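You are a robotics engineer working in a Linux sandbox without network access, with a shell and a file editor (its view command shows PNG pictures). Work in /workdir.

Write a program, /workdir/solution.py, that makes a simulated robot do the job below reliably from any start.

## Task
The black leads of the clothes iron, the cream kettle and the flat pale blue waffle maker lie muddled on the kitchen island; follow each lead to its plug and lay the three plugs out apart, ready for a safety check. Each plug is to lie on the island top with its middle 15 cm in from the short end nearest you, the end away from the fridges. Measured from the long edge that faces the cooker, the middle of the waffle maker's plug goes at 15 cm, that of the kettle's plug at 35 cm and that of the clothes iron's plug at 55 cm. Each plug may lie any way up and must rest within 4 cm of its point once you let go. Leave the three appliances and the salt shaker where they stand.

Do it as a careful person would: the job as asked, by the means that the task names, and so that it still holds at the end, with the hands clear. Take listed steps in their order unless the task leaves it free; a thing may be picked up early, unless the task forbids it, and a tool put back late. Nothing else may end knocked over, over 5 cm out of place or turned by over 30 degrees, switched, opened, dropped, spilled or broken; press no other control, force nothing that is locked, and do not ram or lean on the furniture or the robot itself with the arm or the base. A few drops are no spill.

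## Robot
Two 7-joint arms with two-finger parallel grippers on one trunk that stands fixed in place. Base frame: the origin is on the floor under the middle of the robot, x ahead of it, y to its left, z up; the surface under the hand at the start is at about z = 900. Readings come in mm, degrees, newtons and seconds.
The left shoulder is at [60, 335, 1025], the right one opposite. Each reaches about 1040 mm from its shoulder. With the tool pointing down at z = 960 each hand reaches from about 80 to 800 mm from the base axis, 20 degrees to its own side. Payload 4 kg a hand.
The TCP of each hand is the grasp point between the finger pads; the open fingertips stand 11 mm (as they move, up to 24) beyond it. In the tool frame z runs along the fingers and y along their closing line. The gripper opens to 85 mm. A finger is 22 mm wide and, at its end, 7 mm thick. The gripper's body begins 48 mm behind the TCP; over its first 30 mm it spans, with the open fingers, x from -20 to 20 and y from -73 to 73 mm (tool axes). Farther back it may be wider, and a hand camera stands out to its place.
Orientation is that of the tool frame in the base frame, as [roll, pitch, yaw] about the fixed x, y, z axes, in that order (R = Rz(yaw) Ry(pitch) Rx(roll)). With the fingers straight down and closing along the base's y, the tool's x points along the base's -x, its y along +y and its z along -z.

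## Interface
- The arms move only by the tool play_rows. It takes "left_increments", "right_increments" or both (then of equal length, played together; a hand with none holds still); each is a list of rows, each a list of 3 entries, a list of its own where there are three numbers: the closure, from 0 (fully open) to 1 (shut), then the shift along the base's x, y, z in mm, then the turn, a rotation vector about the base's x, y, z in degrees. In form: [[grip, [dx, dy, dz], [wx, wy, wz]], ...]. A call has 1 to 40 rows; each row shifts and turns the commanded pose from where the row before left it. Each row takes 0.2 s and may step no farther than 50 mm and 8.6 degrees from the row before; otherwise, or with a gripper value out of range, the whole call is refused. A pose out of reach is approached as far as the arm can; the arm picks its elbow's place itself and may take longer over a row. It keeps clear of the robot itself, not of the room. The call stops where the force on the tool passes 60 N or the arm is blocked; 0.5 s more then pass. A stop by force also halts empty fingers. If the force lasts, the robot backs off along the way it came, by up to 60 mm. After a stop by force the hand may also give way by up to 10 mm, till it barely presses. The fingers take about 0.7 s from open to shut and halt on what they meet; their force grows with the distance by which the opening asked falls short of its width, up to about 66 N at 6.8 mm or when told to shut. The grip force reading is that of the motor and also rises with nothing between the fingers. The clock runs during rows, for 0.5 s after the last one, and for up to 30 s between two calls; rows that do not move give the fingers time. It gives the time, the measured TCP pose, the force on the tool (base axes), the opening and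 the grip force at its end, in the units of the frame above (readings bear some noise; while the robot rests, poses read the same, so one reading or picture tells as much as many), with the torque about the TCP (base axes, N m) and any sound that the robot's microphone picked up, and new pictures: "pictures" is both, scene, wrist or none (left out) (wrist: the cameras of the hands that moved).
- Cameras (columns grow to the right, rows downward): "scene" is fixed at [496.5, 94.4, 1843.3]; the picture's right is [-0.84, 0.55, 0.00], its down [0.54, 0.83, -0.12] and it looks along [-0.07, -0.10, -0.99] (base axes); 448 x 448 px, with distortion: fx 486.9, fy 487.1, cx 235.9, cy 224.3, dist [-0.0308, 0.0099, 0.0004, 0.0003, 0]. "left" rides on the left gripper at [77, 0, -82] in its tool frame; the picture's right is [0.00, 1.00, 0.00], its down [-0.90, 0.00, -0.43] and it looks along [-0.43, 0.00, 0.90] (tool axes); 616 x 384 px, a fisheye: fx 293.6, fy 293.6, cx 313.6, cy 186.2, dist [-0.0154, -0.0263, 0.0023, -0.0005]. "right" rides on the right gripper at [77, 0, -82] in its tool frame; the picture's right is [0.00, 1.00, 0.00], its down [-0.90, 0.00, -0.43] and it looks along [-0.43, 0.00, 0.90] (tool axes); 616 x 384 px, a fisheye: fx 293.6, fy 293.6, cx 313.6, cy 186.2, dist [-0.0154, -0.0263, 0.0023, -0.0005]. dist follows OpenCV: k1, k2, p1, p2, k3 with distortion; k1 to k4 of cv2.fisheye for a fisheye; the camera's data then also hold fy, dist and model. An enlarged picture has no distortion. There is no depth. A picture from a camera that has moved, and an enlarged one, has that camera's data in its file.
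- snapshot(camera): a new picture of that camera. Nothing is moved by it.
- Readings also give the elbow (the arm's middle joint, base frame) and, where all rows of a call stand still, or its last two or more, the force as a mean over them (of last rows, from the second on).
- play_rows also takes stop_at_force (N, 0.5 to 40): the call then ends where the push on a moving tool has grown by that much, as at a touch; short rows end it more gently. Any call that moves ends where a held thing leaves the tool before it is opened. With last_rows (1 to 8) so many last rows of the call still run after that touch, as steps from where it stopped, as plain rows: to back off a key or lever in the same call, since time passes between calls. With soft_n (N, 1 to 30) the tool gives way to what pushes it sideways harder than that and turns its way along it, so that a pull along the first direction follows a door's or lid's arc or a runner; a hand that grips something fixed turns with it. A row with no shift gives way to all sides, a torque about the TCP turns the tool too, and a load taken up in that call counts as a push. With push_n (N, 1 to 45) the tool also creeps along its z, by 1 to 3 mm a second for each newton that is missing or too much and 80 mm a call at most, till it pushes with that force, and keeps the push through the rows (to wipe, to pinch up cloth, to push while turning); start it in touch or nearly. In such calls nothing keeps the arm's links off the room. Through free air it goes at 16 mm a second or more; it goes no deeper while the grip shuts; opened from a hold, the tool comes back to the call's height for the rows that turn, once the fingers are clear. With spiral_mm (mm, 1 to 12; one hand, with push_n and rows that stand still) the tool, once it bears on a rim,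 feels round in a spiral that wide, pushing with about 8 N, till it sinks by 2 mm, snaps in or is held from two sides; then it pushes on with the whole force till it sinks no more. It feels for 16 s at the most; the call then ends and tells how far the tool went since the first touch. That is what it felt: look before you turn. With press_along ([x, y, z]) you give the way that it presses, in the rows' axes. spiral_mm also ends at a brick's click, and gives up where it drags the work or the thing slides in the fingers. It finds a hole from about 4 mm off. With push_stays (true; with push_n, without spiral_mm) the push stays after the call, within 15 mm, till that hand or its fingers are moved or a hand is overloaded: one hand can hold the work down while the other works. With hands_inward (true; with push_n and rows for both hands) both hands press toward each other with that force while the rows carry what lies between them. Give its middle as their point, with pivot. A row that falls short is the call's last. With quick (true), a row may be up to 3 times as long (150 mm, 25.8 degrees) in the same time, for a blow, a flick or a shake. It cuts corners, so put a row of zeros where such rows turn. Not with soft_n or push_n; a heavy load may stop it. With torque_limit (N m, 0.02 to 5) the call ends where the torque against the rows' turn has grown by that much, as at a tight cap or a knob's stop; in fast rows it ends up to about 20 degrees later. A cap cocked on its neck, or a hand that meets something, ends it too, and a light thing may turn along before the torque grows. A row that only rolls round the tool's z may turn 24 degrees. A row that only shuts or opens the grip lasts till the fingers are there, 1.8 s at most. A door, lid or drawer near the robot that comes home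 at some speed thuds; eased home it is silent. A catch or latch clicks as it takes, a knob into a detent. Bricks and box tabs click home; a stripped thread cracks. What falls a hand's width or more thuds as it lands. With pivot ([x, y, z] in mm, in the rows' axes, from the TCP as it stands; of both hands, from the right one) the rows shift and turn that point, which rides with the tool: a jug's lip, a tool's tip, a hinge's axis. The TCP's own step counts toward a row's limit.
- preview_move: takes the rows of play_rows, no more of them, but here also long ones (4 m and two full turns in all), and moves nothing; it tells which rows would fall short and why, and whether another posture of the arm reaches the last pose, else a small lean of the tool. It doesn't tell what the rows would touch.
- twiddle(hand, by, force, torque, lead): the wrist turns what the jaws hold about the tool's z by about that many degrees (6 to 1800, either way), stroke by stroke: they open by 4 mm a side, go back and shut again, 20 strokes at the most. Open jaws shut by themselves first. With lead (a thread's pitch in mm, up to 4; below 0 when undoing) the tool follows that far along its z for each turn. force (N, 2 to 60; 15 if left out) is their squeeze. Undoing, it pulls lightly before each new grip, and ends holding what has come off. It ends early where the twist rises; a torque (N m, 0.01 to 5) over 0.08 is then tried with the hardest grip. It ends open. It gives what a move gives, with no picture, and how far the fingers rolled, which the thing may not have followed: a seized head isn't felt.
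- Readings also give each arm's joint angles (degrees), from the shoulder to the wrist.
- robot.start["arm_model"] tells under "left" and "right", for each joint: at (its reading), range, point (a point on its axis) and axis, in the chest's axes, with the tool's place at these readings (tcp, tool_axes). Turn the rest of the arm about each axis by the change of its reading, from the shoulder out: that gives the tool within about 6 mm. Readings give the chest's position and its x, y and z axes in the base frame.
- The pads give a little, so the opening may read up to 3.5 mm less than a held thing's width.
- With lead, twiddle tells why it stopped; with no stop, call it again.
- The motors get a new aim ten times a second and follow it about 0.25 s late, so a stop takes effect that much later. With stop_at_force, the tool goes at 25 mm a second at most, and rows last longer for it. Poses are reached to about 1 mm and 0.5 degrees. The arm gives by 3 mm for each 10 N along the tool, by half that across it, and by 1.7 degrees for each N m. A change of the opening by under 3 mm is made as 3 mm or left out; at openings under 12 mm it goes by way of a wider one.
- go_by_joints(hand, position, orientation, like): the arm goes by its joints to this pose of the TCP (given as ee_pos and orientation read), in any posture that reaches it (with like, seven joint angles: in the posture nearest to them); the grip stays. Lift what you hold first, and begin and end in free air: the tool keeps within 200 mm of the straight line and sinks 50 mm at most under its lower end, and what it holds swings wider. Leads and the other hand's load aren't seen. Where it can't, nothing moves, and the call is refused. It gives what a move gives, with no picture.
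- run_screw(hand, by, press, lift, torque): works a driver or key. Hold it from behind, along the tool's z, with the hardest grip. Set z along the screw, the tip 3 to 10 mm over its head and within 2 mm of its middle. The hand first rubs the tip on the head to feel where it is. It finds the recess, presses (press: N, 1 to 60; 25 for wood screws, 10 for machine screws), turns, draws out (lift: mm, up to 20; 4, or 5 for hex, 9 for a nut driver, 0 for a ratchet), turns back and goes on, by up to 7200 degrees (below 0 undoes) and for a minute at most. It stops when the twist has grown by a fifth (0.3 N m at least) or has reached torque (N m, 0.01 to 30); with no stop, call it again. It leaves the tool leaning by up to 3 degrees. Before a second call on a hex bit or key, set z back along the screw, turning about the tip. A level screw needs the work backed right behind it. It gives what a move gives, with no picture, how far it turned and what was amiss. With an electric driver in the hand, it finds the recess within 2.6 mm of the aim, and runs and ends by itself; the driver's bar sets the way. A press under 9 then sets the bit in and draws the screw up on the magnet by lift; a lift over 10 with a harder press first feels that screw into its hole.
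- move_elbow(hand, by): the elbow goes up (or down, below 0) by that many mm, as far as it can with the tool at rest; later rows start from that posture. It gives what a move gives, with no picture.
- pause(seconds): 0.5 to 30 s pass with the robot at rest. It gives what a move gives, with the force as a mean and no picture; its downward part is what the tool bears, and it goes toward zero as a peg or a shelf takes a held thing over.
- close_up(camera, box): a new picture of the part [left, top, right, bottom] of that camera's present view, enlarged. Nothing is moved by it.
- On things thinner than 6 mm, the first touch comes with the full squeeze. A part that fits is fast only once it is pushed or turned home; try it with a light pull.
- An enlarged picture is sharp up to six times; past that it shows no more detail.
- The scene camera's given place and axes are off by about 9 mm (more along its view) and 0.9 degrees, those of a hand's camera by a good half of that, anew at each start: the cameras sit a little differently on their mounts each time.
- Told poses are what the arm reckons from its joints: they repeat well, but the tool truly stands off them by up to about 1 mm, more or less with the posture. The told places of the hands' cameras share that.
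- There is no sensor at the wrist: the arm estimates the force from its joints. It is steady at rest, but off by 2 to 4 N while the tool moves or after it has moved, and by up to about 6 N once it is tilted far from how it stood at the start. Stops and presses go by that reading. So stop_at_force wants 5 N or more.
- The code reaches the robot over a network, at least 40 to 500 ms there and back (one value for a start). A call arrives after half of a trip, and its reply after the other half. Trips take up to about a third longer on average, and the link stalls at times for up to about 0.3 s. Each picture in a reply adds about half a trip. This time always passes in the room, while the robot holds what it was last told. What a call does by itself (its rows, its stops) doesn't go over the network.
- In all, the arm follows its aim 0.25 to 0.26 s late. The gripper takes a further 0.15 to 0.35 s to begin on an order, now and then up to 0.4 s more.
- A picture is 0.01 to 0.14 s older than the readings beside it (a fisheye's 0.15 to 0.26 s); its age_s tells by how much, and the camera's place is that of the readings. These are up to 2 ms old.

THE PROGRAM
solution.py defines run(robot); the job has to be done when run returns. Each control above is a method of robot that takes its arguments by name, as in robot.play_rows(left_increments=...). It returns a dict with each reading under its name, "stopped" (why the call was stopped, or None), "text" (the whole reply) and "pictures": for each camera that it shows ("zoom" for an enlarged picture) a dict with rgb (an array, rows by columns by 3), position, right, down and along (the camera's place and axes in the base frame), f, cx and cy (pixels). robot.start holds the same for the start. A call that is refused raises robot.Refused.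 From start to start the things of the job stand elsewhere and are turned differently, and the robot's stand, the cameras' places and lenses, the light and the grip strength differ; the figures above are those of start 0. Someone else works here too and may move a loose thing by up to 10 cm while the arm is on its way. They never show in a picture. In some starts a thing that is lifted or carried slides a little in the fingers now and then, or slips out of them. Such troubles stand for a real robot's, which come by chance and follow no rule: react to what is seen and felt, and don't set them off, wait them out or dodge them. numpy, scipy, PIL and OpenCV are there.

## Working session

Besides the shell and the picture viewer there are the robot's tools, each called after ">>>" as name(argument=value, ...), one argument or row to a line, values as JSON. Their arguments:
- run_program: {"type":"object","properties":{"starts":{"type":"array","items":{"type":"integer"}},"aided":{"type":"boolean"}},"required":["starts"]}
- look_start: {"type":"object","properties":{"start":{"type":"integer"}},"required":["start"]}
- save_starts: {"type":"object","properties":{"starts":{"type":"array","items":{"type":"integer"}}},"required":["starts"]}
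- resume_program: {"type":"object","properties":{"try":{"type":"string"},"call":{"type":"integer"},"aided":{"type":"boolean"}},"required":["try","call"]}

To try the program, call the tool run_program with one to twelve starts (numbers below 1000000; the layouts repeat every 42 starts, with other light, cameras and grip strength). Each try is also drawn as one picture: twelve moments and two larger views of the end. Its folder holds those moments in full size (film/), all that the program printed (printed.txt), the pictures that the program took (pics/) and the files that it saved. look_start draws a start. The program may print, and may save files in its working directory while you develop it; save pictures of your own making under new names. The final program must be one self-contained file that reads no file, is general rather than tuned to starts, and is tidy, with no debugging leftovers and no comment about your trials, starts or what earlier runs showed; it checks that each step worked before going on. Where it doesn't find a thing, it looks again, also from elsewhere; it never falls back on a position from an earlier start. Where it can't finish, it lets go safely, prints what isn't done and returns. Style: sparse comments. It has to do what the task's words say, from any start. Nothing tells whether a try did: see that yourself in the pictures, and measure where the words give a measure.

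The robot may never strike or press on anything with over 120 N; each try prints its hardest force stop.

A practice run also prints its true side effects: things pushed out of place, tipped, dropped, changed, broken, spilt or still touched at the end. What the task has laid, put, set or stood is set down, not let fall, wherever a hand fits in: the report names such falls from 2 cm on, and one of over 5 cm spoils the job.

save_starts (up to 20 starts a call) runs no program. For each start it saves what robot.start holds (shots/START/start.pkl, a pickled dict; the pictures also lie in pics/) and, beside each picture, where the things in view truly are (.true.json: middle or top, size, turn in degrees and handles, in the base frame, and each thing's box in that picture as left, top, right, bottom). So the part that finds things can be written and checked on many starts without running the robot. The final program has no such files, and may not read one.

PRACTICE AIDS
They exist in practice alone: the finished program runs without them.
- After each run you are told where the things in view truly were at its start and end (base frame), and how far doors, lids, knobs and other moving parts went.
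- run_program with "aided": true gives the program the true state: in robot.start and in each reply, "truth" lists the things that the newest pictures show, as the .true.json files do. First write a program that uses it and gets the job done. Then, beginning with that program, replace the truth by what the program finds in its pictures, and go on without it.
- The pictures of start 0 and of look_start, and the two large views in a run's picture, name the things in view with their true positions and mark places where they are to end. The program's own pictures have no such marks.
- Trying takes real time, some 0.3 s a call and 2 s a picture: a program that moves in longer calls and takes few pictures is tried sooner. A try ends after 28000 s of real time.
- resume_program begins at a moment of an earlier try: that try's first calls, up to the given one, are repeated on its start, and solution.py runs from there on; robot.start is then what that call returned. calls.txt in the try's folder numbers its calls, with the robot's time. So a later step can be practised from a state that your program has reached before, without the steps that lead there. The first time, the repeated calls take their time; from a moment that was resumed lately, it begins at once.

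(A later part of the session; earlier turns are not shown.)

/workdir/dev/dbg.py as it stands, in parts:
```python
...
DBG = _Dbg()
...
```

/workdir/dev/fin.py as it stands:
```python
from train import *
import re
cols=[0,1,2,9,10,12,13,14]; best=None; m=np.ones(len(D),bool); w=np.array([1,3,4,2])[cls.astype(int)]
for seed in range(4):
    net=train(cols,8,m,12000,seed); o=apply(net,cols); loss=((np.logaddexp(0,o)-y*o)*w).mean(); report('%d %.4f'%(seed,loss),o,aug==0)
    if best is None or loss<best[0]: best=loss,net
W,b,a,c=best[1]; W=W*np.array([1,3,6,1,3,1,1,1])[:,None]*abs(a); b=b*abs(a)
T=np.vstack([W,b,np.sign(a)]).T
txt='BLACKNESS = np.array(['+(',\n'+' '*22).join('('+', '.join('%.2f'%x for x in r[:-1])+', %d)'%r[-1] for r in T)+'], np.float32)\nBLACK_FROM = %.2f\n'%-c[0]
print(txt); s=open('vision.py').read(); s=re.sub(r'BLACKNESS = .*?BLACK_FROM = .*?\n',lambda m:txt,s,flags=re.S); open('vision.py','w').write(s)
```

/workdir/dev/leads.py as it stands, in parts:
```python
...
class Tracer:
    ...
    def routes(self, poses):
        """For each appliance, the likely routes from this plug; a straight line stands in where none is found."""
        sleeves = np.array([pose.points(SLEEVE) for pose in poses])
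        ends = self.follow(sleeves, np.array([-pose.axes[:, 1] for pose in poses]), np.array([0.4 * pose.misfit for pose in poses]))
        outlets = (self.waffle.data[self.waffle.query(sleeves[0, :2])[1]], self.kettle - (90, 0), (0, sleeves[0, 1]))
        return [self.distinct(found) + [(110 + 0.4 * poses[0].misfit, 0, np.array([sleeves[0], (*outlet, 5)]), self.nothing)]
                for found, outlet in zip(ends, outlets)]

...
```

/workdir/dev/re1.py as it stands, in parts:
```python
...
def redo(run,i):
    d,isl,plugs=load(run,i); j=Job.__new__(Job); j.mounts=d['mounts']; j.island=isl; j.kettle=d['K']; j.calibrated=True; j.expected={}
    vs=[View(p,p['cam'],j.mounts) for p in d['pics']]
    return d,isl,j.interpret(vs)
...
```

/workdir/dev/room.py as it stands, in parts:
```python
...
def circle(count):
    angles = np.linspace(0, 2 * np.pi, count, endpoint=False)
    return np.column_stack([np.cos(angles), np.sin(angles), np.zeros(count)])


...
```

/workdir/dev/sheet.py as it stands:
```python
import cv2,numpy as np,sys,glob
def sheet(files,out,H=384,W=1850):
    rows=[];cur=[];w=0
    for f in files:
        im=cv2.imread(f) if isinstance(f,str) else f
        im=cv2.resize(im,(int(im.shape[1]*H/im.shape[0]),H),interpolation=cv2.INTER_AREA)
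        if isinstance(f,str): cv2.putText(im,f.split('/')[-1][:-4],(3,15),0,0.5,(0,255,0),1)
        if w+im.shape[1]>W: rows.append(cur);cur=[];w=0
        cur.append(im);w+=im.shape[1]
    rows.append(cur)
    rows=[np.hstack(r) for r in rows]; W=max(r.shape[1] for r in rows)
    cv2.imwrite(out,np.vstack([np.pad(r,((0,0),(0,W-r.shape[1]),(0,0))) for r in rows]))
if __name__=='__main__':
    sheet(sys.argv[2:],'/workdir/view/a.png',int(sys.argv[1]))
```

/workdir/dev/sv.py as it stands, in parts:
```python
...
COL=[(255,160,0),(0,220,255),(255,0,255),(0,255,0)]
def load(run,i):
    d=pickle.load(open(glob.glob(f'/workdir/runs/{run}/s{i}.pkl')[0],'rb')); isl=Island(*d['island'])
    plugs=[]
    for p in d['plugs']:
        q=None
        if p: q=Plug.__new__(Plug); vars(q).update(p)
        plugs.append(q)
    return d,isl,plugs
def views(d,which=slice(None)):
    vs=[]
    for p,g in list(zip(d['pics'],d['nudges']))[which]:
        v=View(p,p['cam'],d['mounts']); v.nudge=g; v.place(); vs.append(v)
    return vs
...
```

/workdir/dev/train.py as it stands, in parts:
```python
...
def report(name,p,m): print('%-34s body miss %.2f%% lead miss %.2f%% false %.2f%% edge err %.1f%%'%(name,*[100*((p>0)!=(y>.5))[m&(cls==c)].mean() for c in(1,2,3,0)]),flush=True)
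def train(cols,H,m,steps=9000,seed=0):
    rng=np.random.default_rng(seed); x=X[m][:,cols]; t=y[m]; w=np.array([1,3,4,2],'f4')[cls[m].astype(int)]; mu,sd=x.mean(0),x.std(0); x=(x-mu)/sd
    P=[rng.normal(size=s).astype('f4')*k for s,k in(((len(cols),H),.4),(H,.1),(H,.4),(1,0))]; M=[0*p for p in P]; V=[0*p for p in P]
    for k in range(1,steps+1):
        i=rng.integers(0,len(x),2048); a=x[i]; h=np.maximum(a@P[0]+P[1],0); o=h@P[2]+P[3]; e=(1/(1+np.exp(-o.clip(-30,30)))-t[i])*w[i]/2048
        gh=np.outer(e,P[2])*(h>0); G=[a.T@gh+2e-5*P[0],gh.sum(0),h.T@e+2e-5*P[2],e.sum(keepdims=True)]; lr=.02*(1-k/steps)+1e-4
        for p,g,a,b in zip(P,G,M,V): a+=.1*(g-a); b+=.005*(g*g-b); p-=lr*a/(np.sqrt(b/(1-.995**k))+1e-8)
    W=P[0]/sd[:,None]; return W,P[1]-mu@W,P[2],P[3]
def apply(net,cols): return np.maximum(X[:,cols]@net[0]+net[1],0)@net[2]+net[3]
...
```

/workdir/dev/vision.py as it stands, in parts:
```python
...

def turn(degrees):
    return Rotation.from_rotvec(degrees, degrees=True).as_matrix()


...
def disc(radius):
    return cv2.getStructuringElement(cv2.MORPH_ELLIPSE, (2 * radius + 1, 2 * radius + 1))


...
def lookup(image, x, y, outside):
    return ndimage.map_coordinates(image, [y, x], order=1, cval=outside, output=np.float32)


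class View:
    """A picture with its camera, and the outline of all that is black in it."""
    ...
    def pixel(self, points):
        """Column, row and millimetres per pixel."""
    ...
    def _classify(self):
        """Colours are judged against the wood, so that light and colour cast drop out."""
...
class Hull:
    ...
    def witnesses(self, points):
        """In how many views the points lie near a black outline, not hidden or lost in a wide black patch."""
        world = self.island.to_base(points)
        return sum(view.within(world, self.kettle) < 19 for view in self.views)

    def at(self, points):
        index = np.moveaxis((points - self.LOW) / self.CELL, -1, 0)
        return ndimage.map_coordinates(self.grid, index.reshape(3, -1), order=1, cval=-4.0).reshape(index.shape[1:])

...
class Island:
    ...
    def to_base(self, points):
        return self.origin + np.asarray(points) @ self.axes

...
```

View /workdir/view/a.png

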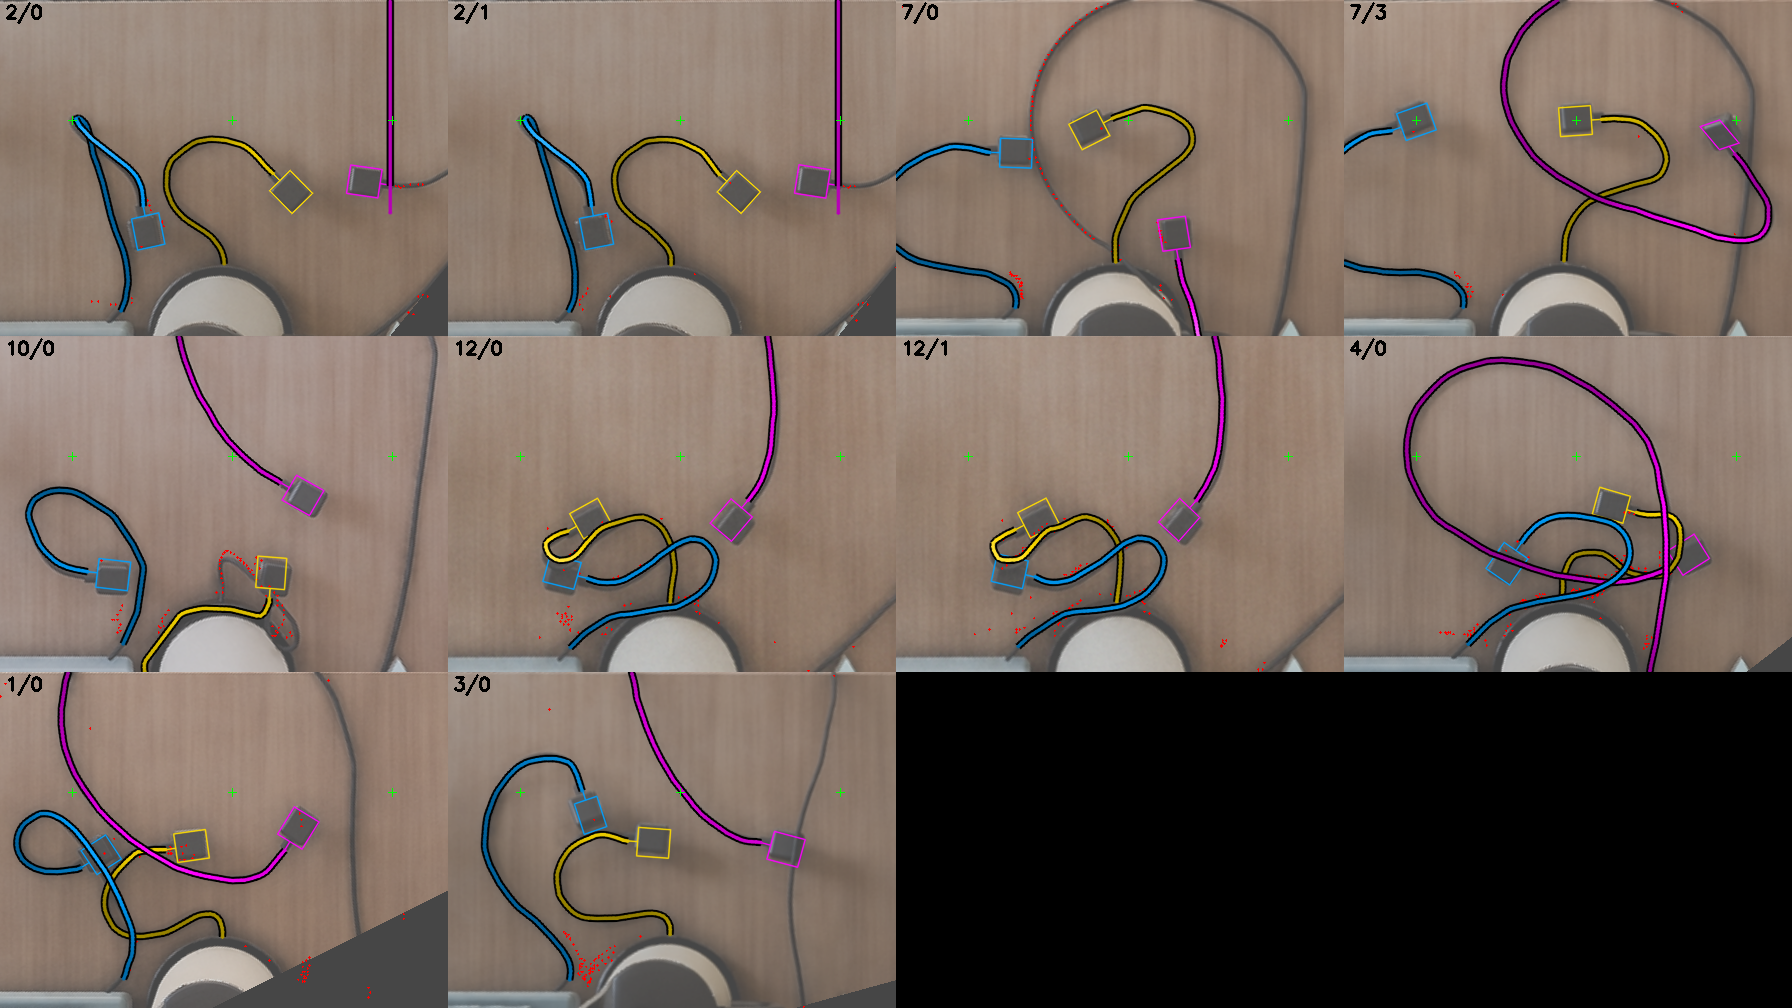

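View /workdir/view/b.png

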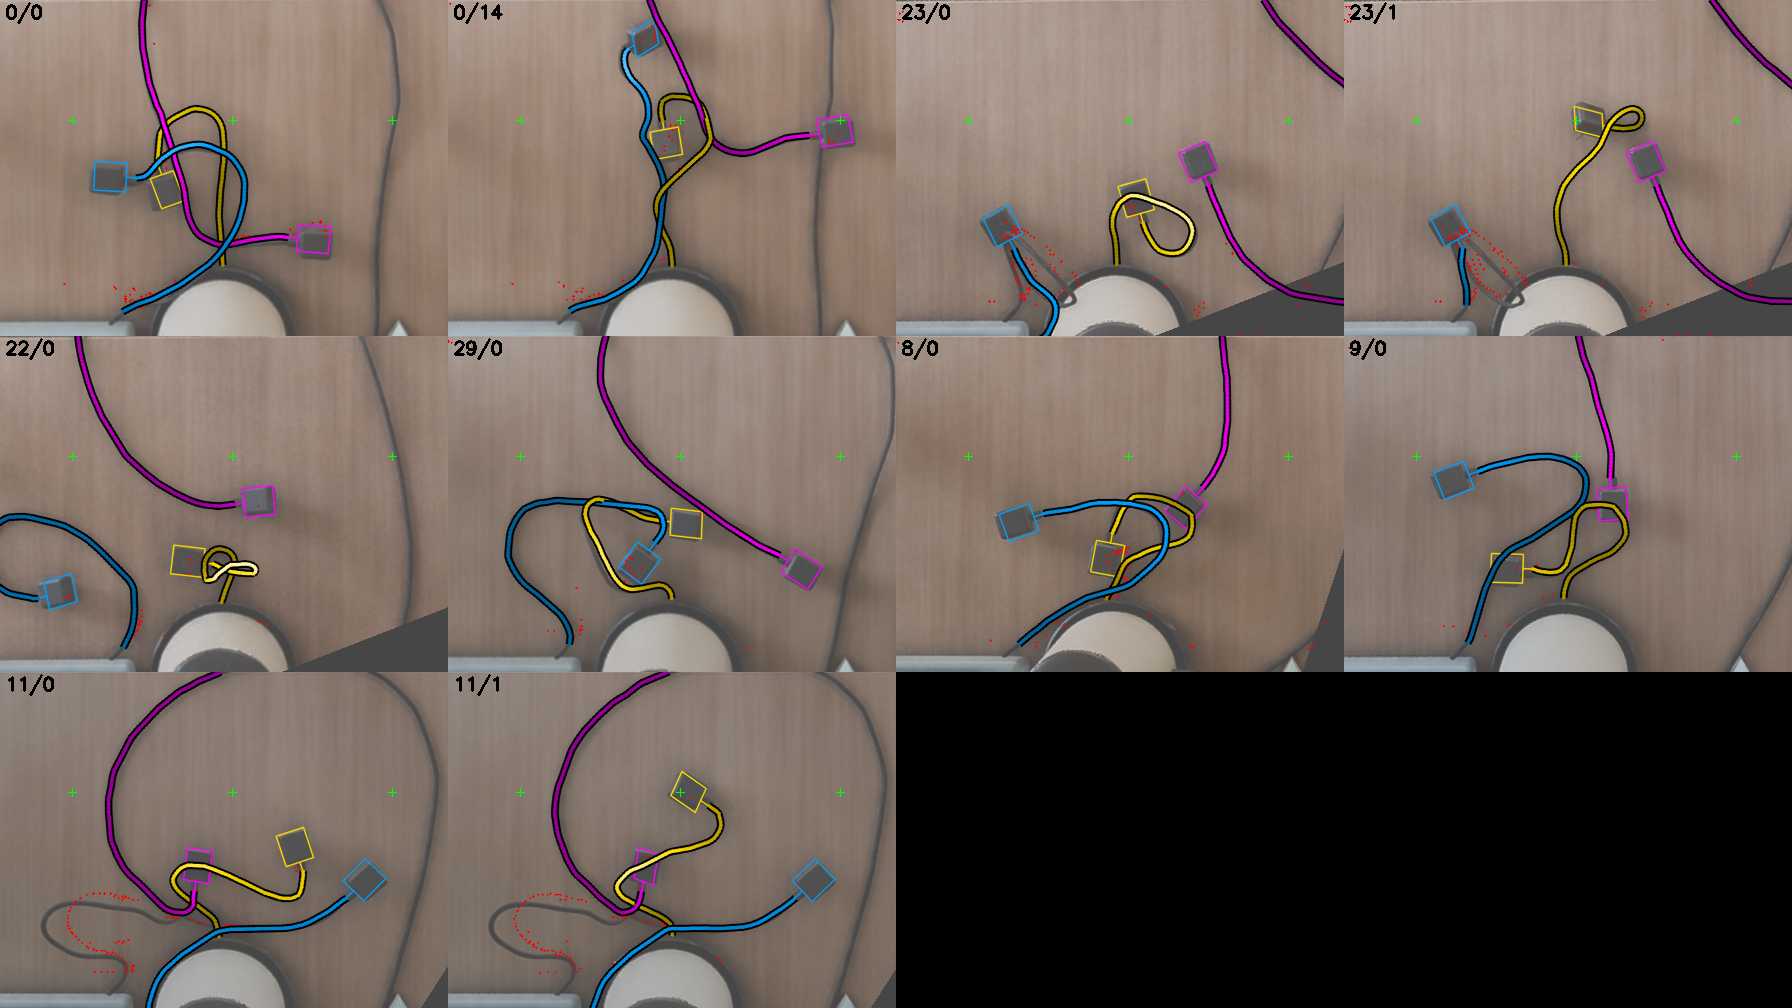

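```bash
cd /workdir/dev; export OMP_NUM_THREADS=1 OPENBLAS_NUM_THREADS=1; cat mk.py; cat > t23.py <<'E'
from sv import *
run,i=sys.argv[1],int(sys.argv[2]); c=np.array(list(map(float,sys.argv[3:6]))); R=float(sys.argv[6])
d,isl,pl=load(run,i); out=[]
for v in views(d):
    x,y,s=v.pixel(isl.to_base(c)); r=R/s; S=360
    g=np.linspace(-r,r,S); X,Y=np.meshgrid(x+g,y+g)
    im=cv2.remap(v.rgb[...,::-1].copy(),X.astype('f4'),Y.astype('f4'),cv2.INTER_CUBIC); im=(255*(im/255)**.7).astype('u1')
    m=(lookup(v.outline,2*X+40.5,2*Y+40.5,20.)>0).astype('u1')
    cv2.drawContours(im,cv2.findContours(m,cv2.RETR_LIST,cv2.CHAIN_APPROX_NONE)[0],-1,(0,255,0),1)
    for p,col in zip(pl,COL):
        if p:
            a,b,_=v.pixel(isl.to_base(p.lead))
            for q in np.c_[(a-x+r)/2/r*S,(b-y+r)/2/r*S]: cv2.circle(im,q.round().astype(int),1,col,-1)
    out.append(im)
sheet(out,'/workdir/view/a.png',360,1800)
E
python t23.py 010_start11 0 290 220 30 150
```

```text
"""mk.py run i view-indices... : crops about the plugs with the black mask's edge"""
from sv import *
def crop(v,isl,c,half=70,Z=3):
    x,y,s=v.pixel(isl.to_base(c)); h=int(half/s); x=int(x); y=int(y)
    M=np.float32([[1,0,h-x],[0,1,h-y]])*(150/h); M[:,2]+=.5*(150/h-1)
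    im=cv2.warpAffine(v.picture['rgb'][...,::-1].copy(),M,(300,300),flags=cv2.INTER_CUBIC)
    o=cv2.warpAffine(v.outline[40:-40,40:-40].reshape(v.rgb.shape[0],2,-1,2).mean((1,3)),M,(300,300))
    e=cv2.morphologyEx((o>0).astype('u1'),cv2.MORPH_GRADIENT,np.ones((2,2)))>0; im=(255*(im/255)**.75).astype('u1'); im[e]=(0,255,0); return im
if __name__=='__main__':
    out=[]
    for a in sys.argv[1:]:
        run,i,k=a.split(':'); d,isl,plugs=load(run,int(i)); c=isl.from_base(np.array(d['T'][['waffle iron plug','kettle base plug','iron plug'][int(k)]]['centre']))
        out+=[crop(v,isl,c,55) for v in views(d)]
    sheet(out,'/workdir/view/a.png',185,1850)
```

View /workdir/view/a.png

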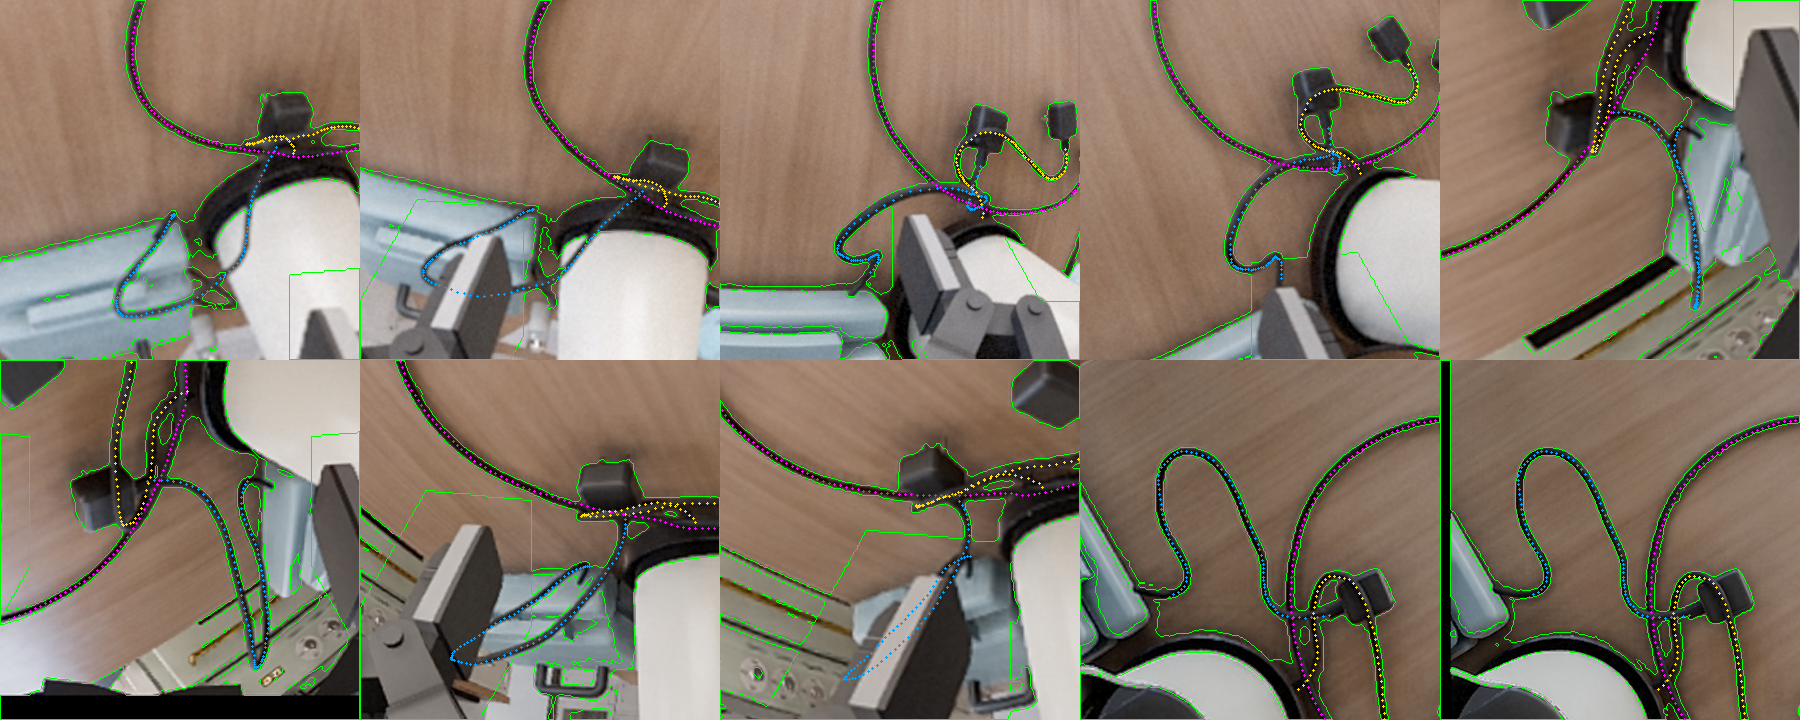

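```bash
cd /workdir/dev; cat lab.py feat.py train.py; ls -la /workdir/dev/*.np* /workdir/dev/*.pkl /tmp/*.np* /tmp/*.pkl 2>/dev/null; df -h /workdir | tail -1
```

```text
"""labels for the black mask from recorded surveys -> /tmp/lab/*.npz"""
from sv import *
import os,old010
N=['waffle iron plug','kettle base plug','iron plug']
def dense(P): 
    s=np.r_[0,np.cumsum(norm(np.diff(P,axis=0)))]; t=np.arange(0,s[-1],1.); return np.stack([np.interp(t,s,P[:,k]) for k in range(3)],1)
def paint(v,isl,P,r,im,Z):
    if not len(P): return
    x,y,s=v.pixel(isl.to_base(P))
    for a,b,c in zip(x,y,r/s):
        if -50<a<800 and -50<b<800: cv2.circle(im,(int(((a+.5)*Z-.5)*8),int(((b+.5)*Z-.5)*8)),int(max(c*Z-.4,.1)*8),255,-1,cv2.LINE_8,3)
def poly(v,isl,P,im,Z):
    x,y,_=v.pixel(isl.to_base(P)); cv2.fillConvexPoly(im,cv2.convexHull(np.int32((np.c_[x+.5,y+.5]*Z-.5)*8)),255,cv2.LINE_8,3)
SG=grid([-1,1],[-1,1],[-1,1]).reshape(-1,3); SP=unit(np.random.default_rng(0).normal(size=(60,3)))
BOX=((SG*(BODY-2.5))[:,None]+2.5*SP).reshape(-1,3)
def labels(d,isl,plugs):
    plugs=list(plugs); unsure=[]
    for k,n in enumerate(N):
        t=d['T'][n]; c=isl.from_base(np.array(t['centre'])); p=plugs[k]
        if p:
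            ax=isl.axes.T@p.axes; ok=abs(wrap(bearing(ax[:,0])-t['yaw']))<7 and abs(np.degrees(np.arccos(ax[2,2]))-t['tilt'])<7 and norm(p.centre-c)<14 and p.traced
            if ok: continue
        plugs[k]=None
        if t['tilt']<5:
            q=Plug(c+[0,0,9.5],isl.axes@turn([0,0,t['yaw']]),0); q.lead=None; plugs[k]=q
        else: unsure.append(c)
    out=[]; Z=3
    for v in views(d):
        h,w=v.rgb.shape[:2]; pos,dc,roi,body=(np.zeros((h*Z,w*Z),'u1') for _ in range(4))
        for p in plugs:
            if not p: continue
            poly(v,isl,p.points(BOX),body,Z); paint(v,isl,dense(p.points(np.array([[0,-20,1],[0,-29,1.]]))),5.3,pos,Z)
            for s in(-1,1):
                if s<0 or p.axes[2,2]<.5 or p.centre[2]<22:
                    for xy in ((0,11),(-11,-10),(11,-10)): paint(v,isl,dense(p.points(np.array([[*xy,s*13.],[*xy,s*30.]]))),4.5,dc,Z)
            if p.lead is not None: paint(v,isl,dense(p.lead),3.5,pos,Z)
        pos|=body; dc[pos>0]=0
        traced=np.vstack([p.lead for p in plugs if p and p.lead is not None]+[[0,0,-999]])
        rest=np.vstack([d['leads'],d['strays'][d['strays'][:,2]>1.5]]); rest=rest[spatial.cKDTree(traced).query(rest)[0]>1]
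        for p in plugs:
            if p: rest=rest[p.distance(rest)>5]
        other=np.zeros_like(dc); paint(v,isl,rest,9,other,Z); paint(v,isl,d['solid'][::3],22,other,Z); paint(v,isl,np.array(unsure),50,other,Z)
        other[cv2.erode(pos,disc(2))>0]=0; dc|=other
        ring=np.vstack([np.linspace(a,b,30) for a,b in zip(*(lambda c:(c,np.roll(c,1,0)))(np.array([[15,15,0],[15,585,0],[385,585,0],[385,15,0.]])))])
        poly(v,isl,ring,roi,Z)
        f=lambda m:cv2.resize(m,(w,h),interpolation=cv2.INTER_AREA)
        y,dc,roi,body=f(pos),f(dc)>0,f(roi)>0,f(body)
        yy,xx=np.nonzero(y>0); hid=np.zeros((h,w),'u1')
        if v.camera!='scene': paint(v,isl,isl.from_base(np.c_[np.tile(d['K'],(20,1)),np.linspace(TOP+40,TOP+250,20)]),90,hid,1)
        use=(roi|(y>0))&~dc&(v.open>0)&(hid==0)
        dark=(v.rgb[...,0]<.4*np.median(v.rgb[...,0][use]))&(cv2.dilate(y,disc(4))==0); use&=cv2.dilate(dark.astype('u1'),disc(4))==0
        o=old010.View(v.picture,v.camera,v.mounts); big=np.zeros((h,w),'u1'); paint(v,isl,np.array(unsure+[p.centre for p in plugs if p]),45,big,1); paint(v,isl,rest,8,big,1)
        near=np.zeros((h,w),'u1'); paint(v,isl,d['solid'][::3],30,near,1)
        use|=(v.open>0)&(big==0)&(cv2.dilate(o.black,disc(3))==0)&(cv2.dilate(y,disc(3))==0)&(near>0)&(cv2.erode(v.rgb[...,1],disc(1))>.8*np.median(v.rgb[...,1][roi]))&(np.random.rand(h,w)<.3)
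        out.append(dict(rgb=v.picture['rgb'],y=y,use=use,body=body,cam=v.camera))
    return out
if __name__=='__main__':
    os.makedirs('/tmp/lab',exist_ok=True)
    for run in sorted(glob.glob('/workdir/runs/'+sys.argv[1])):
        run=run.split('/')[-1]; n=len(glob.glob(f'/workdir/runs/{run}/s*.pkl'))
        for i in sorted(set(np.linspace(0,n-1,min(n,3)).astype(int))) if n else []:
            pickle.dump(labels(*load(run,i)),open(f'/tmp/lab/{run}_{i}.pkl','wb'))
import pickle,glob,sys
from vision import *
def features(rgb):
    blur=lambda im,s:cv2.GaussianBlur(im,(0,0),s)
    soft=blur(rgb,0.8)
    wood=((soft[...,0]-soft[...,2]>0.25*soft[...,0])&(soft[...,0]>45)); wood.flat[0]=True
    usual=np.median(soft[wood],0)
    rel=rgb/usual; weight=wood.astype('f4')[...,None]
    around=(blur(rel*weight,9)+1e-3)/(blur(weight,9)[...,None]+1e-3)
    F=[]
    for s in (0.6,1.5,4):
        r,g,b=cv2.split(np.log(blur(rel,s)/around+0.08)); F+=[g,3*(b-r),6*(g-r)]
    r,g,b=cv2.split(np.log(blur(rel,0.8)+0.08))
    F+=[g,3*(b-r),6*(g-r),cv2.erode(F[0],disc(2)),cv2.dilate(F[0],disc(2)),cv2.morphologyEx(F[0],cv2.MORPH_CLOSE,disc(9)),cv2.morphologyEx(F[0],cv2.MORPH_OPEN,disc(3)),cv2.erode(F[0],disc(6))]
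    return np.stack(F,-1)
def augment(rgb,rng):
    x=255*(rgb/255)**rng.uniform(.85,1.18)*rng.uniform(.8,1.15)*rng.uniform(.94,1.06,3)
    m=x.mean(-1,keepdims=True); x=(m+(x-m)*rng.uniform(.85,1.15)).astype('f4')
    if rng.random()<.5: x=cv2.GaussianBlur(x,(0,0),rng.uniform(.3,.7))
    return (x+rng.normal(size=x.shape)*rng.uniform(0,2.5)).clip(0,255).astype('f4')
if __name__=='__main__':
    rng=np.random.default_rng(int(sys.argv[1])); D=[]
    for f in sorted(glob.glob('/tmp/lab/*.pkl'))[int(sys.argv[1])::2]:
        st=int(f.split('start')[1].split('_')[0])
        for L in pickle.load(open(f,'rb')):
            y=L['y']; m=(y>127).astype('u1'); sd=cv2.distanceTransform(m,cv2.DIST_L2,5)-cv2.distanceTransform(1-m,cv2.DIST_L2,5)
            core=(sd>=2.5)|((y>230)&(sd>=cv2.dilate(sd,disc(1))))
            cls=np.where(core,np.where(L['body']>127,1,2),np.where(sd<=-2.5,3,0))
            v=View.__new__(View); v.rgb=L['rgb'].astype('f4'); v.picture={}; v._classify()
            for aug in (0,1):
                rgb=augment(v.rgb,rng) if aug else v.rgb; F=features(rgb)
                p=np.where(sd>-9,1,np.where(F[...,9]<-.35,.3,np.where(F[...,13]-F[...,12]>.25,.15,.015)))*L['use']; p=p.ravel()/max(p.sum(),1e-9)
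                if (p>0).sum()<2500: continue
                i=rng.choice(p.size,2000,p=p)
                D.append(np.c_[F.reshape(-1,F.shape[-1])[i],cv2.GaussianBlur(y,(0,0),.5).ravel()[i]/255,cls.ravel()[i],v.black.ravel()[i],np.full(len(i),st),np.full(len(i),aug)].astype('f4'))
    np.save(f'/tmp/lab/D{sys.argv[1]}.npy',np.vstack(D))
import numpy as np,sys
D=np.vstack([np.load(f'/tmp/lab/D{i}.npy') for i in(0,1)]); X=D[:,:-5]; y,cls,old,st,aug=D[:,-5:].T
def report(name,p,m): print('%-34s body miss %.2f%% lead miss %.2f%% false %.2f%% edge err %.1f%%'%(name,*[100*((p>0)!=(y>.5))[m&(cls==c)].mean() for c in(1,2,3,0)]),flush=True)
def train(cols,H,m,steps=9000,seed=0):
    rng=np.random.default_rng(seed); x=X[m][:,cols]; t=y[m]; w=np.array([1,3,4,2],'f4')[cls[m].astype(int)]; mu,sd=x.mean(0),x.std(0); x=(x-mu)/sd
    P=[rng.normal(size=s).astype('f4')*k for s,k in(((len(cols),H),.4),(H,.1),(H,.4),(1,0))]; M=[0*p for p in P]; V=[0*p for p in P]
    for k in range(1,steps+1):
        i=rng.integers(0,len(x),2048); a=x[i]; h=np.maximum(a@P[0]+P[1],0); o=h@P[2]+P[3]; e=(1/(1+np.exp(-o.clip(-30,30)))-t[i])*w[i]/2048
        gh=np.outer(e,P[2])*(h>0); G=[a.T@gh+2e-5*P[0],gh.sum(0),h.T@e+2e-5*P[2],e.sum(keepdims=True)]; lr=.02*(1-k/steps)+1e-4
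        for p,g,a,b in zip(P,G,M,V): a+=.1*(g-a); b+=.005*(g*g-b); p-=lr*a/(np.sqrt(b/(1-.995**k))+1e-8)
    W=P[0]/sd[:,None]; return W,P[1]-mu@W,P[2],P[3]
def apply(net,cols): return np.maximum(X[:,cols]@net[0]+net[1],0)@net[2]+net[3]
if __name__=='__main__':
    val=np.isin(st,(2,10,7,23)); v=val&(aug==0); print(len(D),np.bincount(cls.astype(int)))
    report('old',old-.5,v); report('old train',old-.5,~val&(aug==0))
    for cols,H in eval(sys.argv[1]):
        report('%s %d'%(','.join(map(str,cols)),H),apply(train(cols,H,~val),cols),v)
/dev/vda        252G  4.7G   77G   6% /
```

```bash
cd /workdir/dev; export OMP_NUM_THREADS=1 OPENBLAS_NUM_THREADS=1; ls /tmp/lab | wc -l; cp vision.py /tmp/vision_v1.py; python - <<'E'
s=open('lab.py').read()
a=s.index("        use|=(v.open>0)&(big==0)"); b=s.index("        out.append(dict(rgb")
s=s[:a]+"""        use|=(v.open>0)&(big==0)&(cv2.dilate(y,disc(3))==0)&(cv2.erode(v.rgb[...,1],disc(2))>.85*np.median(v.rgb[...,1][roi]))&(np.random.rand(h,w)<np.where(near>0,.5,.15))
"""+s[b:]
s=s.replace("o=old010.View(v.picture,v.camera,v.mounts); ","").replace(",old010","")
open('lab.py','w').write(s)
s=open('feat.py').read()
s=s.replace("np.where(F[...,9]<-.35,.3,","np.where((F[...,9]<-.35)|(F[...,10]>.6),.3,").replace("v.picture={}; v._classify()","v.picture={}; v._classify()")
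open('feat.py','w').write(s)
E
ls /tmp/lab | head -50 | tr '\n' ' '; time (python lab.py '00[89]*' & python lab.py '010*'; wait); time (python feat.py 0 & python feat.py 1; wait); time python fin.py
```

```text
39
009_start0_0.pkl 009_start0_18.pkl 009_start0_9.pkl 009_start22_0.pkl 009_start22_2.pkl 009_start22_5.pkl 009_start23_0.pkl 009_start23_2.pkl 009_start23_4.pkl 009_start29_0.pkl 009_start29_18.pkl 009_start29_9.pkl 010_start10_0.pkl 010_start10_4.pkl 010_start10_9.pkl 010_start11_0.pkl 010_start11_2.pkl 010_start11_4.pkl 010_start12_0.pkl 010_start12_1.pkl 010_start12_2.pkl 010_start1_0.pkl 010_start2_0.pkl 010_start2_3.pkl 010_start2_7.pkl 010_start3_0.pkl 010_start4_0.pkl 010_start4_2.pkl 010_start4_4.pkl 010_start7_0.pkl 010_start7_3.pkl 010_start7_6.pkl 010_start8_0.pkl 010_start8_1.pkl 010_start9_0.pkl 010_start9_1.pkl 010_start9_3.pkl D0.npy D1.npy 0 0.1147                           body miss 1.08% lead miss 0.22% false 0.11% edge err 13.8%
1 0.1153                           body miss 1.18% lead miss 0.22% false 0.09% edge err 13.8%
2 0.1138                           body miss 0.81% lead miss 0.22% false 0.12% edge err 14.0%
3 0.1143                           body miss 0.97% lead miss 0.21% false 0.11% edge err 13.8%
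BLACKNESS = np.array([(-1.33, -16.02, 46.93, 0.75, 0.58, -0.20, -1.03, 1.49, -5.13, -1),
                      (-3.79, 7.62, -16.44, 8.49, 10.87, 7.50, -8.66, -11.28, -3.55, -1),
                      (-8.42, -6.80, 17.17, 3.20, -1.82, 9.45, 3.12, 1.21, 2.38, -1),
                      (-3.23, -0.02, -12.13, 2.24, -2.92, -0.45, 2.41, 1.07, 1.56, 1),
                      (4.07, -8.19, -8.14, 0.44, -1.25, 4.01, -6.90, -0.74, 4.71, -1),
                      (-2.57, -7.53, 7.20, -3.22, 5.29, 4.81, -5.83, 1.27, -0.63, 1),
                      (-2.75, -0.84, 20.49, -2.54, 3.39, 1.44, 2.31, -2.88, 1.37, 1),
                      (-7.27, 18.41, 45.44, 16.45, -32.60, 4.43, -1.26, -12.86, -0.66, -1)], np.float32)
BLACK_FROM = 3.20

real	0m44.347s
user	1m5.026s
sys	0m1.183s

real	1m4.871s
user	2m2.062s
sys	0m1.927s

real	0m42.297s
user	0m41.624s
sys	0m0.648s
```

```bash
cd /workdir/dev; export OMP_NUM_THREADS=1 OPENBLAS_NUM_THREADS=1; python - <<'E'
from train import *
import re
ns={'np':np}; s=open('/tmp/vision_v1.py').read(); exec(s[s.index('BLACKNESS ='):s.index('def turn')],ns)
cols=[0,1,2,9,10,12,13,14]; F=np.c_[X[:,cols]/[1,3,6,1,3,1,1,1],np.ones(len(X))]; B=ns['BLACKNESS']
o=(F@B[:,:-1].T).clip(min=0)@B[:,-1]-ns['BLACK_FROM']; report('v1',o,aug==0)
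for c in (1,2):
    for f in (0,9,12): print(c,f,np.quantile(X[(cls==c),f],[.9,.99,.999,.9999]).round(2))
m=(cls==3)&(o>0)
for f in (0,9,12,11): print('false',f,np.quantile(X[m,f],[.1,.25,.5,.75,.9]).round(2))
for t in (.1,0,-.1,-.2): report('v1 erode<%.1f'%t,np.minimum(o,10*(t-X[:,12])),aug==0)
for H in (12,16): report('H%d'%H,apply(train(cols,H,aug>=0,15000),cols),aug==0)
E
```

```text
v1                                 body miss 0.42% lead miss 0.21% false 1.31% edge err 13.6%
1 0 [-0.15  0.43  0.77  0.93]
1 9 [-0.43  0.21  0.69  0.79]
1 12 [-0.45  0.13  0.57  0.83]
2 0 [-0.51 -0.14  0.17  0.71]
2 9 [-0.67 -0.32 -0.06  0.29]
2 12 [-0.76 -0.44 -0.16 -0.03]
false 0 [-0.08  0.06  0.18  0.33  0.51]
false 9 [0.   0.08 0.18 0.3  0.41]
false 12 [-0.15  0.01  0.13  0.27  0.43]
false 11 [1.28 1.55 1.99 2.35 2.65]
v1 erode<0.1                       body miss 1.36% lead miss 0.21% false 0.57% edge err 13.6%
v1 erode<0.0                       body miss 1.76% lead miss 0.21% false 0.29% edge err 13.7%
v1 erode<-0.1                      body miss 2.40% lead miss 0.24% false 0.15% edge err 13.7%
v1 erode<-0.2                      body miss 3.59% lead miss 0.37% false 0.08% edge err 13.9%
H12                                body miss 0.85% lead miss 0.24% false 0.09% edge err 13.7%
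H16                                body miss 0.83% lead miss 0.17% false 0.11% edge err 13.6%
```

```bash
cd /workdir/dev; export OMP_NUM_THREADS=1 OPENBLAS_NUM_THREADS=1; cp vision.py /tmp/vision_v2.py; cp /tmp/vision_v1.py vision.py; cat > t24.py <<'E'
from re1 import *
np.set_printoptions(linewidth=200,suppress=True,precision=1)
run,i,k=sys.argv[1],int(sys.argv[2]),int(sys.argv[3])
d,isl,scene=redo(run,i); tr=J.DBG.tracer; old=load(run,i)[2][k]
P=old.lead; print(P[::6].round().T); print('depth',tr.hull.at(P)); print('crest',tr.crest.query(P)[0]); print('wit',tr.hull.witnesses(P))
for poses in tr.plugs:
    print(poses[0].centre,[round(p.misfit) for p in poses])
    for kind,rs in enumerate(tr.routes(poses)):
        rs=sorted(rs,key=lambda r:r[0]-1.5*r[3].sum())[:3]; print('   ','WKI'[kind],[(round(r[0]),int(r[3].sum()),5*len(r[2]),r[2][-1].round().tolist()) for r in rs])
E
python t24.py 010_start11 0 0; python t24.py 010_start2 0 2;  python t24.py 009_start23 1 0
```

```text
[[274. 299. 306. 299. 288. 282. 276. 278. 296. 317. 332. 344. 350. 358. 381.]
 [303. 290. 273. 260. 247. 223. 197. 168. 146. 144. 155. 173. 195. 212. 216.]
 [ 31.  39.  61.  87. 111. 128. 142. 141. 131. 111.  88.  68.  48.  25.   8.]]
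depth [ 2.9  1.8  1.9  2.   2.2  2.4  2.5  2.2  2.1  2.2  2.6  2.4  1.8  0.9  0.1 -4.  -4.  -4.  -4.  -4.  -4.  -4.  -3.9 -3.5 -2.6 -1.7 -0.9 -0.2  0.3  1.6  2.6  2.3  2.7  2.2  2.6  2.3  2.6  1.9  2.1
  2.5  2.4  2.3  2.4  2.5  2.1  2.2  2.   2.2  2.1  2.   2.4  2.5  2.3  2.1  1.8  1.5  1.5  1.9  2.1  2.4  2.5  2.5  2.3  2.1  2.1  2.2  2.4  2.2  2.   2.3  2.   1.8  2.1  2.3  2.3  2.9  2.5  2.4
  2.5  2.2  2.3  2.2  2.4  2.7  1.3]
crest [ 4.2  3.1  2.1  1.7  1.4  1.2  1.   1.2  1.1  0.7  0.6  0.9  1.3  1.5  1.9  6.4 11.2 16.1 21.1 26.1 31.1 32.9 28.1 23.4 18.7 13.8  8.9  4.3  1.2  2.6  0.9  1.7  1.   2.1  0.2  1.3  0.8  1.7  0.8
  0.8  1.   1.2  0.7  0.7  1.2  0.2  1.4  0.8  0.8  1.4  1.4  0.8  0.4  0.9  1.5  1.5  2.5  1.8  2.1  0.9  0.8  0.8  1.4  1.4  1.6  1.   0.8  1.1  1.4  0.4  1.3  2.2  0.9  0.7  1.2  0.6  1.3  2.
  1.   0.8  0.9  0.9  1.4  2.9  7.9]
wit [10 10 10 10 10 10 10 10 10 10 10 10  9  9  9  9  9  9  9  9  9  9  9  9  9  9  9  9  9  9  9  9  9  9  8  8  7  7  7  7  7  7  7  7  7  7  7  7  7  7  7  7  7  7  7  7  7  7  7  7  7  7  7  7  8  8
  8  8  8  8  8  8  9  9  9  9  9  9  9  9  9 10 10 10 10]
[218.  427.9  30.3] [0]
    W [(54, 32, 460, [412.0, 238.0, 36.0]), (84, 49, 560, [416.0, 234.0, 35.0]), (110, 0, 10, [400.0, 225.0, 5.0])]
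    K [(24, 32, 320, [330.0, 333.0, 4.0]), (26, 31, 315, [329.0, 329.0, 14.0]), (38, 29, 310, [331.0, 321.0, 11.0])]
    I [(43, 103, 880, [-0.0, 334.0, 2.0]), (72, 49, 580, [440.0, 247.0, 25.0]), (62, 32, 480, [439.0, 418.0, 25.0])]
[259.  515.   31.8] [0, 5, 15]
    W [(50, 25, 350, [453.0, 233.0, 18.0]), (56, 25, 305, [409.0, 240.0, 32.0]), (110, 0, 10, [400.0, 225.0, 5.0])]
    K [(44, 25, 340, [431.0, 252.0, 2.0]), (51, 23, 185, [330.0, 329.0, 12.0]), (58, 25, 190, [331.0, 340.0, 14.0])]
    I [(10, 79, 630, [-0.0, 331.0, 3.0]), (41, 25, 335, [443.0, 246.0, 21.0]), (41, 25, 330, [439.0, 251.0, 29.0])]
[241.3 307.   31.7] [0, 11]
    W [(136, 30, 665, [411.0, 239.0, 36.0]), (110, 0, 10, [385.0, 210.0, 5.0])]
    K [(66, 6, 95, [329.0, 339.0, 12.0]), (66, 6, 75, [330.0, 330.0, 17.0]), (67, 5, 75, [329.0, 329.0, 19.0])]
    I [(18, 56, 455, [-0.0, 335.0, 4.0]), (51, 5, 230, [440.0, 419.0, 26.0]), (57, 6, 255, [450.0, 422.0, 15.0])]
[[311. 338. 365.]
 [207. 207. 215.]
 [ 25.  14.   4.]]
depth [3.2 2.6 1.7 2.2 2.3 2.8 2.4 2.3 2.5 2.4 2.4 2.5 2.1 2.1 1.7 2.1 1.8 1.6]
crest [ 3.7  1.9  2.3  1.5  1.5  0.8  1.1  1.5  0.4  1.   1.4  0.6  1.7  1.3  1.4  5.4 10.1 14.8]
wit [10 10 10 10 10 10 10 10 10 10 10 10 10 10 10  9  9  8]
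[201.8 436.8  29.2] [0]
    W [(145, 102, 1250, [412.0, 236.0, 26.0]), (110, 0, 10, [395.0, 215.0, 5.0])]
    K [(149, 102, 1165, [350.0, 302.0, 20.0]), (157, 102, 1150, [345.0, 306.0, 18.0]), (110, 0, 10, [331.0, 332.0, 5.0])]
    I [(30, 102, 875, [441.0, 489.0, 15.0]), (30, 98, 865, [441.0, 501.0, 10.0]), (16, 87, 750, [-1.0, 519.0, 5.0])]
[281.2 192.4  28.8] [0]
    W [(64, 10, 80, [380.0, 213.0, 3.0]), (68, 11, 170, [451.0, 230.0, 31.0]), (110, 0, 10, [390.0, 210.0, 5.0])]
    K [(44, 14, 335, [430.0, 417.0, 8.0]), (81, 11, 95, [381.0, 253.0, 20.0]), (110, 0, 10, [331.0, 332.0, 5.0])]
    I [(111, 80, 1300, [-2.0, 682.0, 3.0]), (124, 83, 1355, [-0.0, 520.0, 6.0]), (116, 73, 1245, [58.0, 700.0, 1.0])]
[151.9 365.5  26.8] [1]
    W [(64, 40, 470, [412.0, 235.0, 20.0]), (111, 0, 10, [390.0, 210.0, 5.0]), (248, 62, 1375, [383.0, 214.0, 8.0])]
    K [(23, 40, 325, [330.0, 337.0, 7.0]), (40, 36, 315, [334.0, 338.0, 6.0]), (41, 36, 310, [329.0, 338.0, 6.0])]
    I [(45, 41, 515, [454.0, 432.0, 53.0]), (70, 41, 485, [441.0, 422.0, 31.0]), (111, 0, 10, [0.0, 395.0, 5.0])]Traceback (most recent call last):
  File "/workdir/dev/t24.py", line 5, in <module>
    P=old.lead; print(P[::6].round().T); print('depth',tr.hull.at(P)); print('crest',tr.crest.query(P)[0]); print('wit',tr.hull.witnesses(P))
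      ^^^^^^^^
AttributeError: 'NoneType' object has no attribute 'lead'
```

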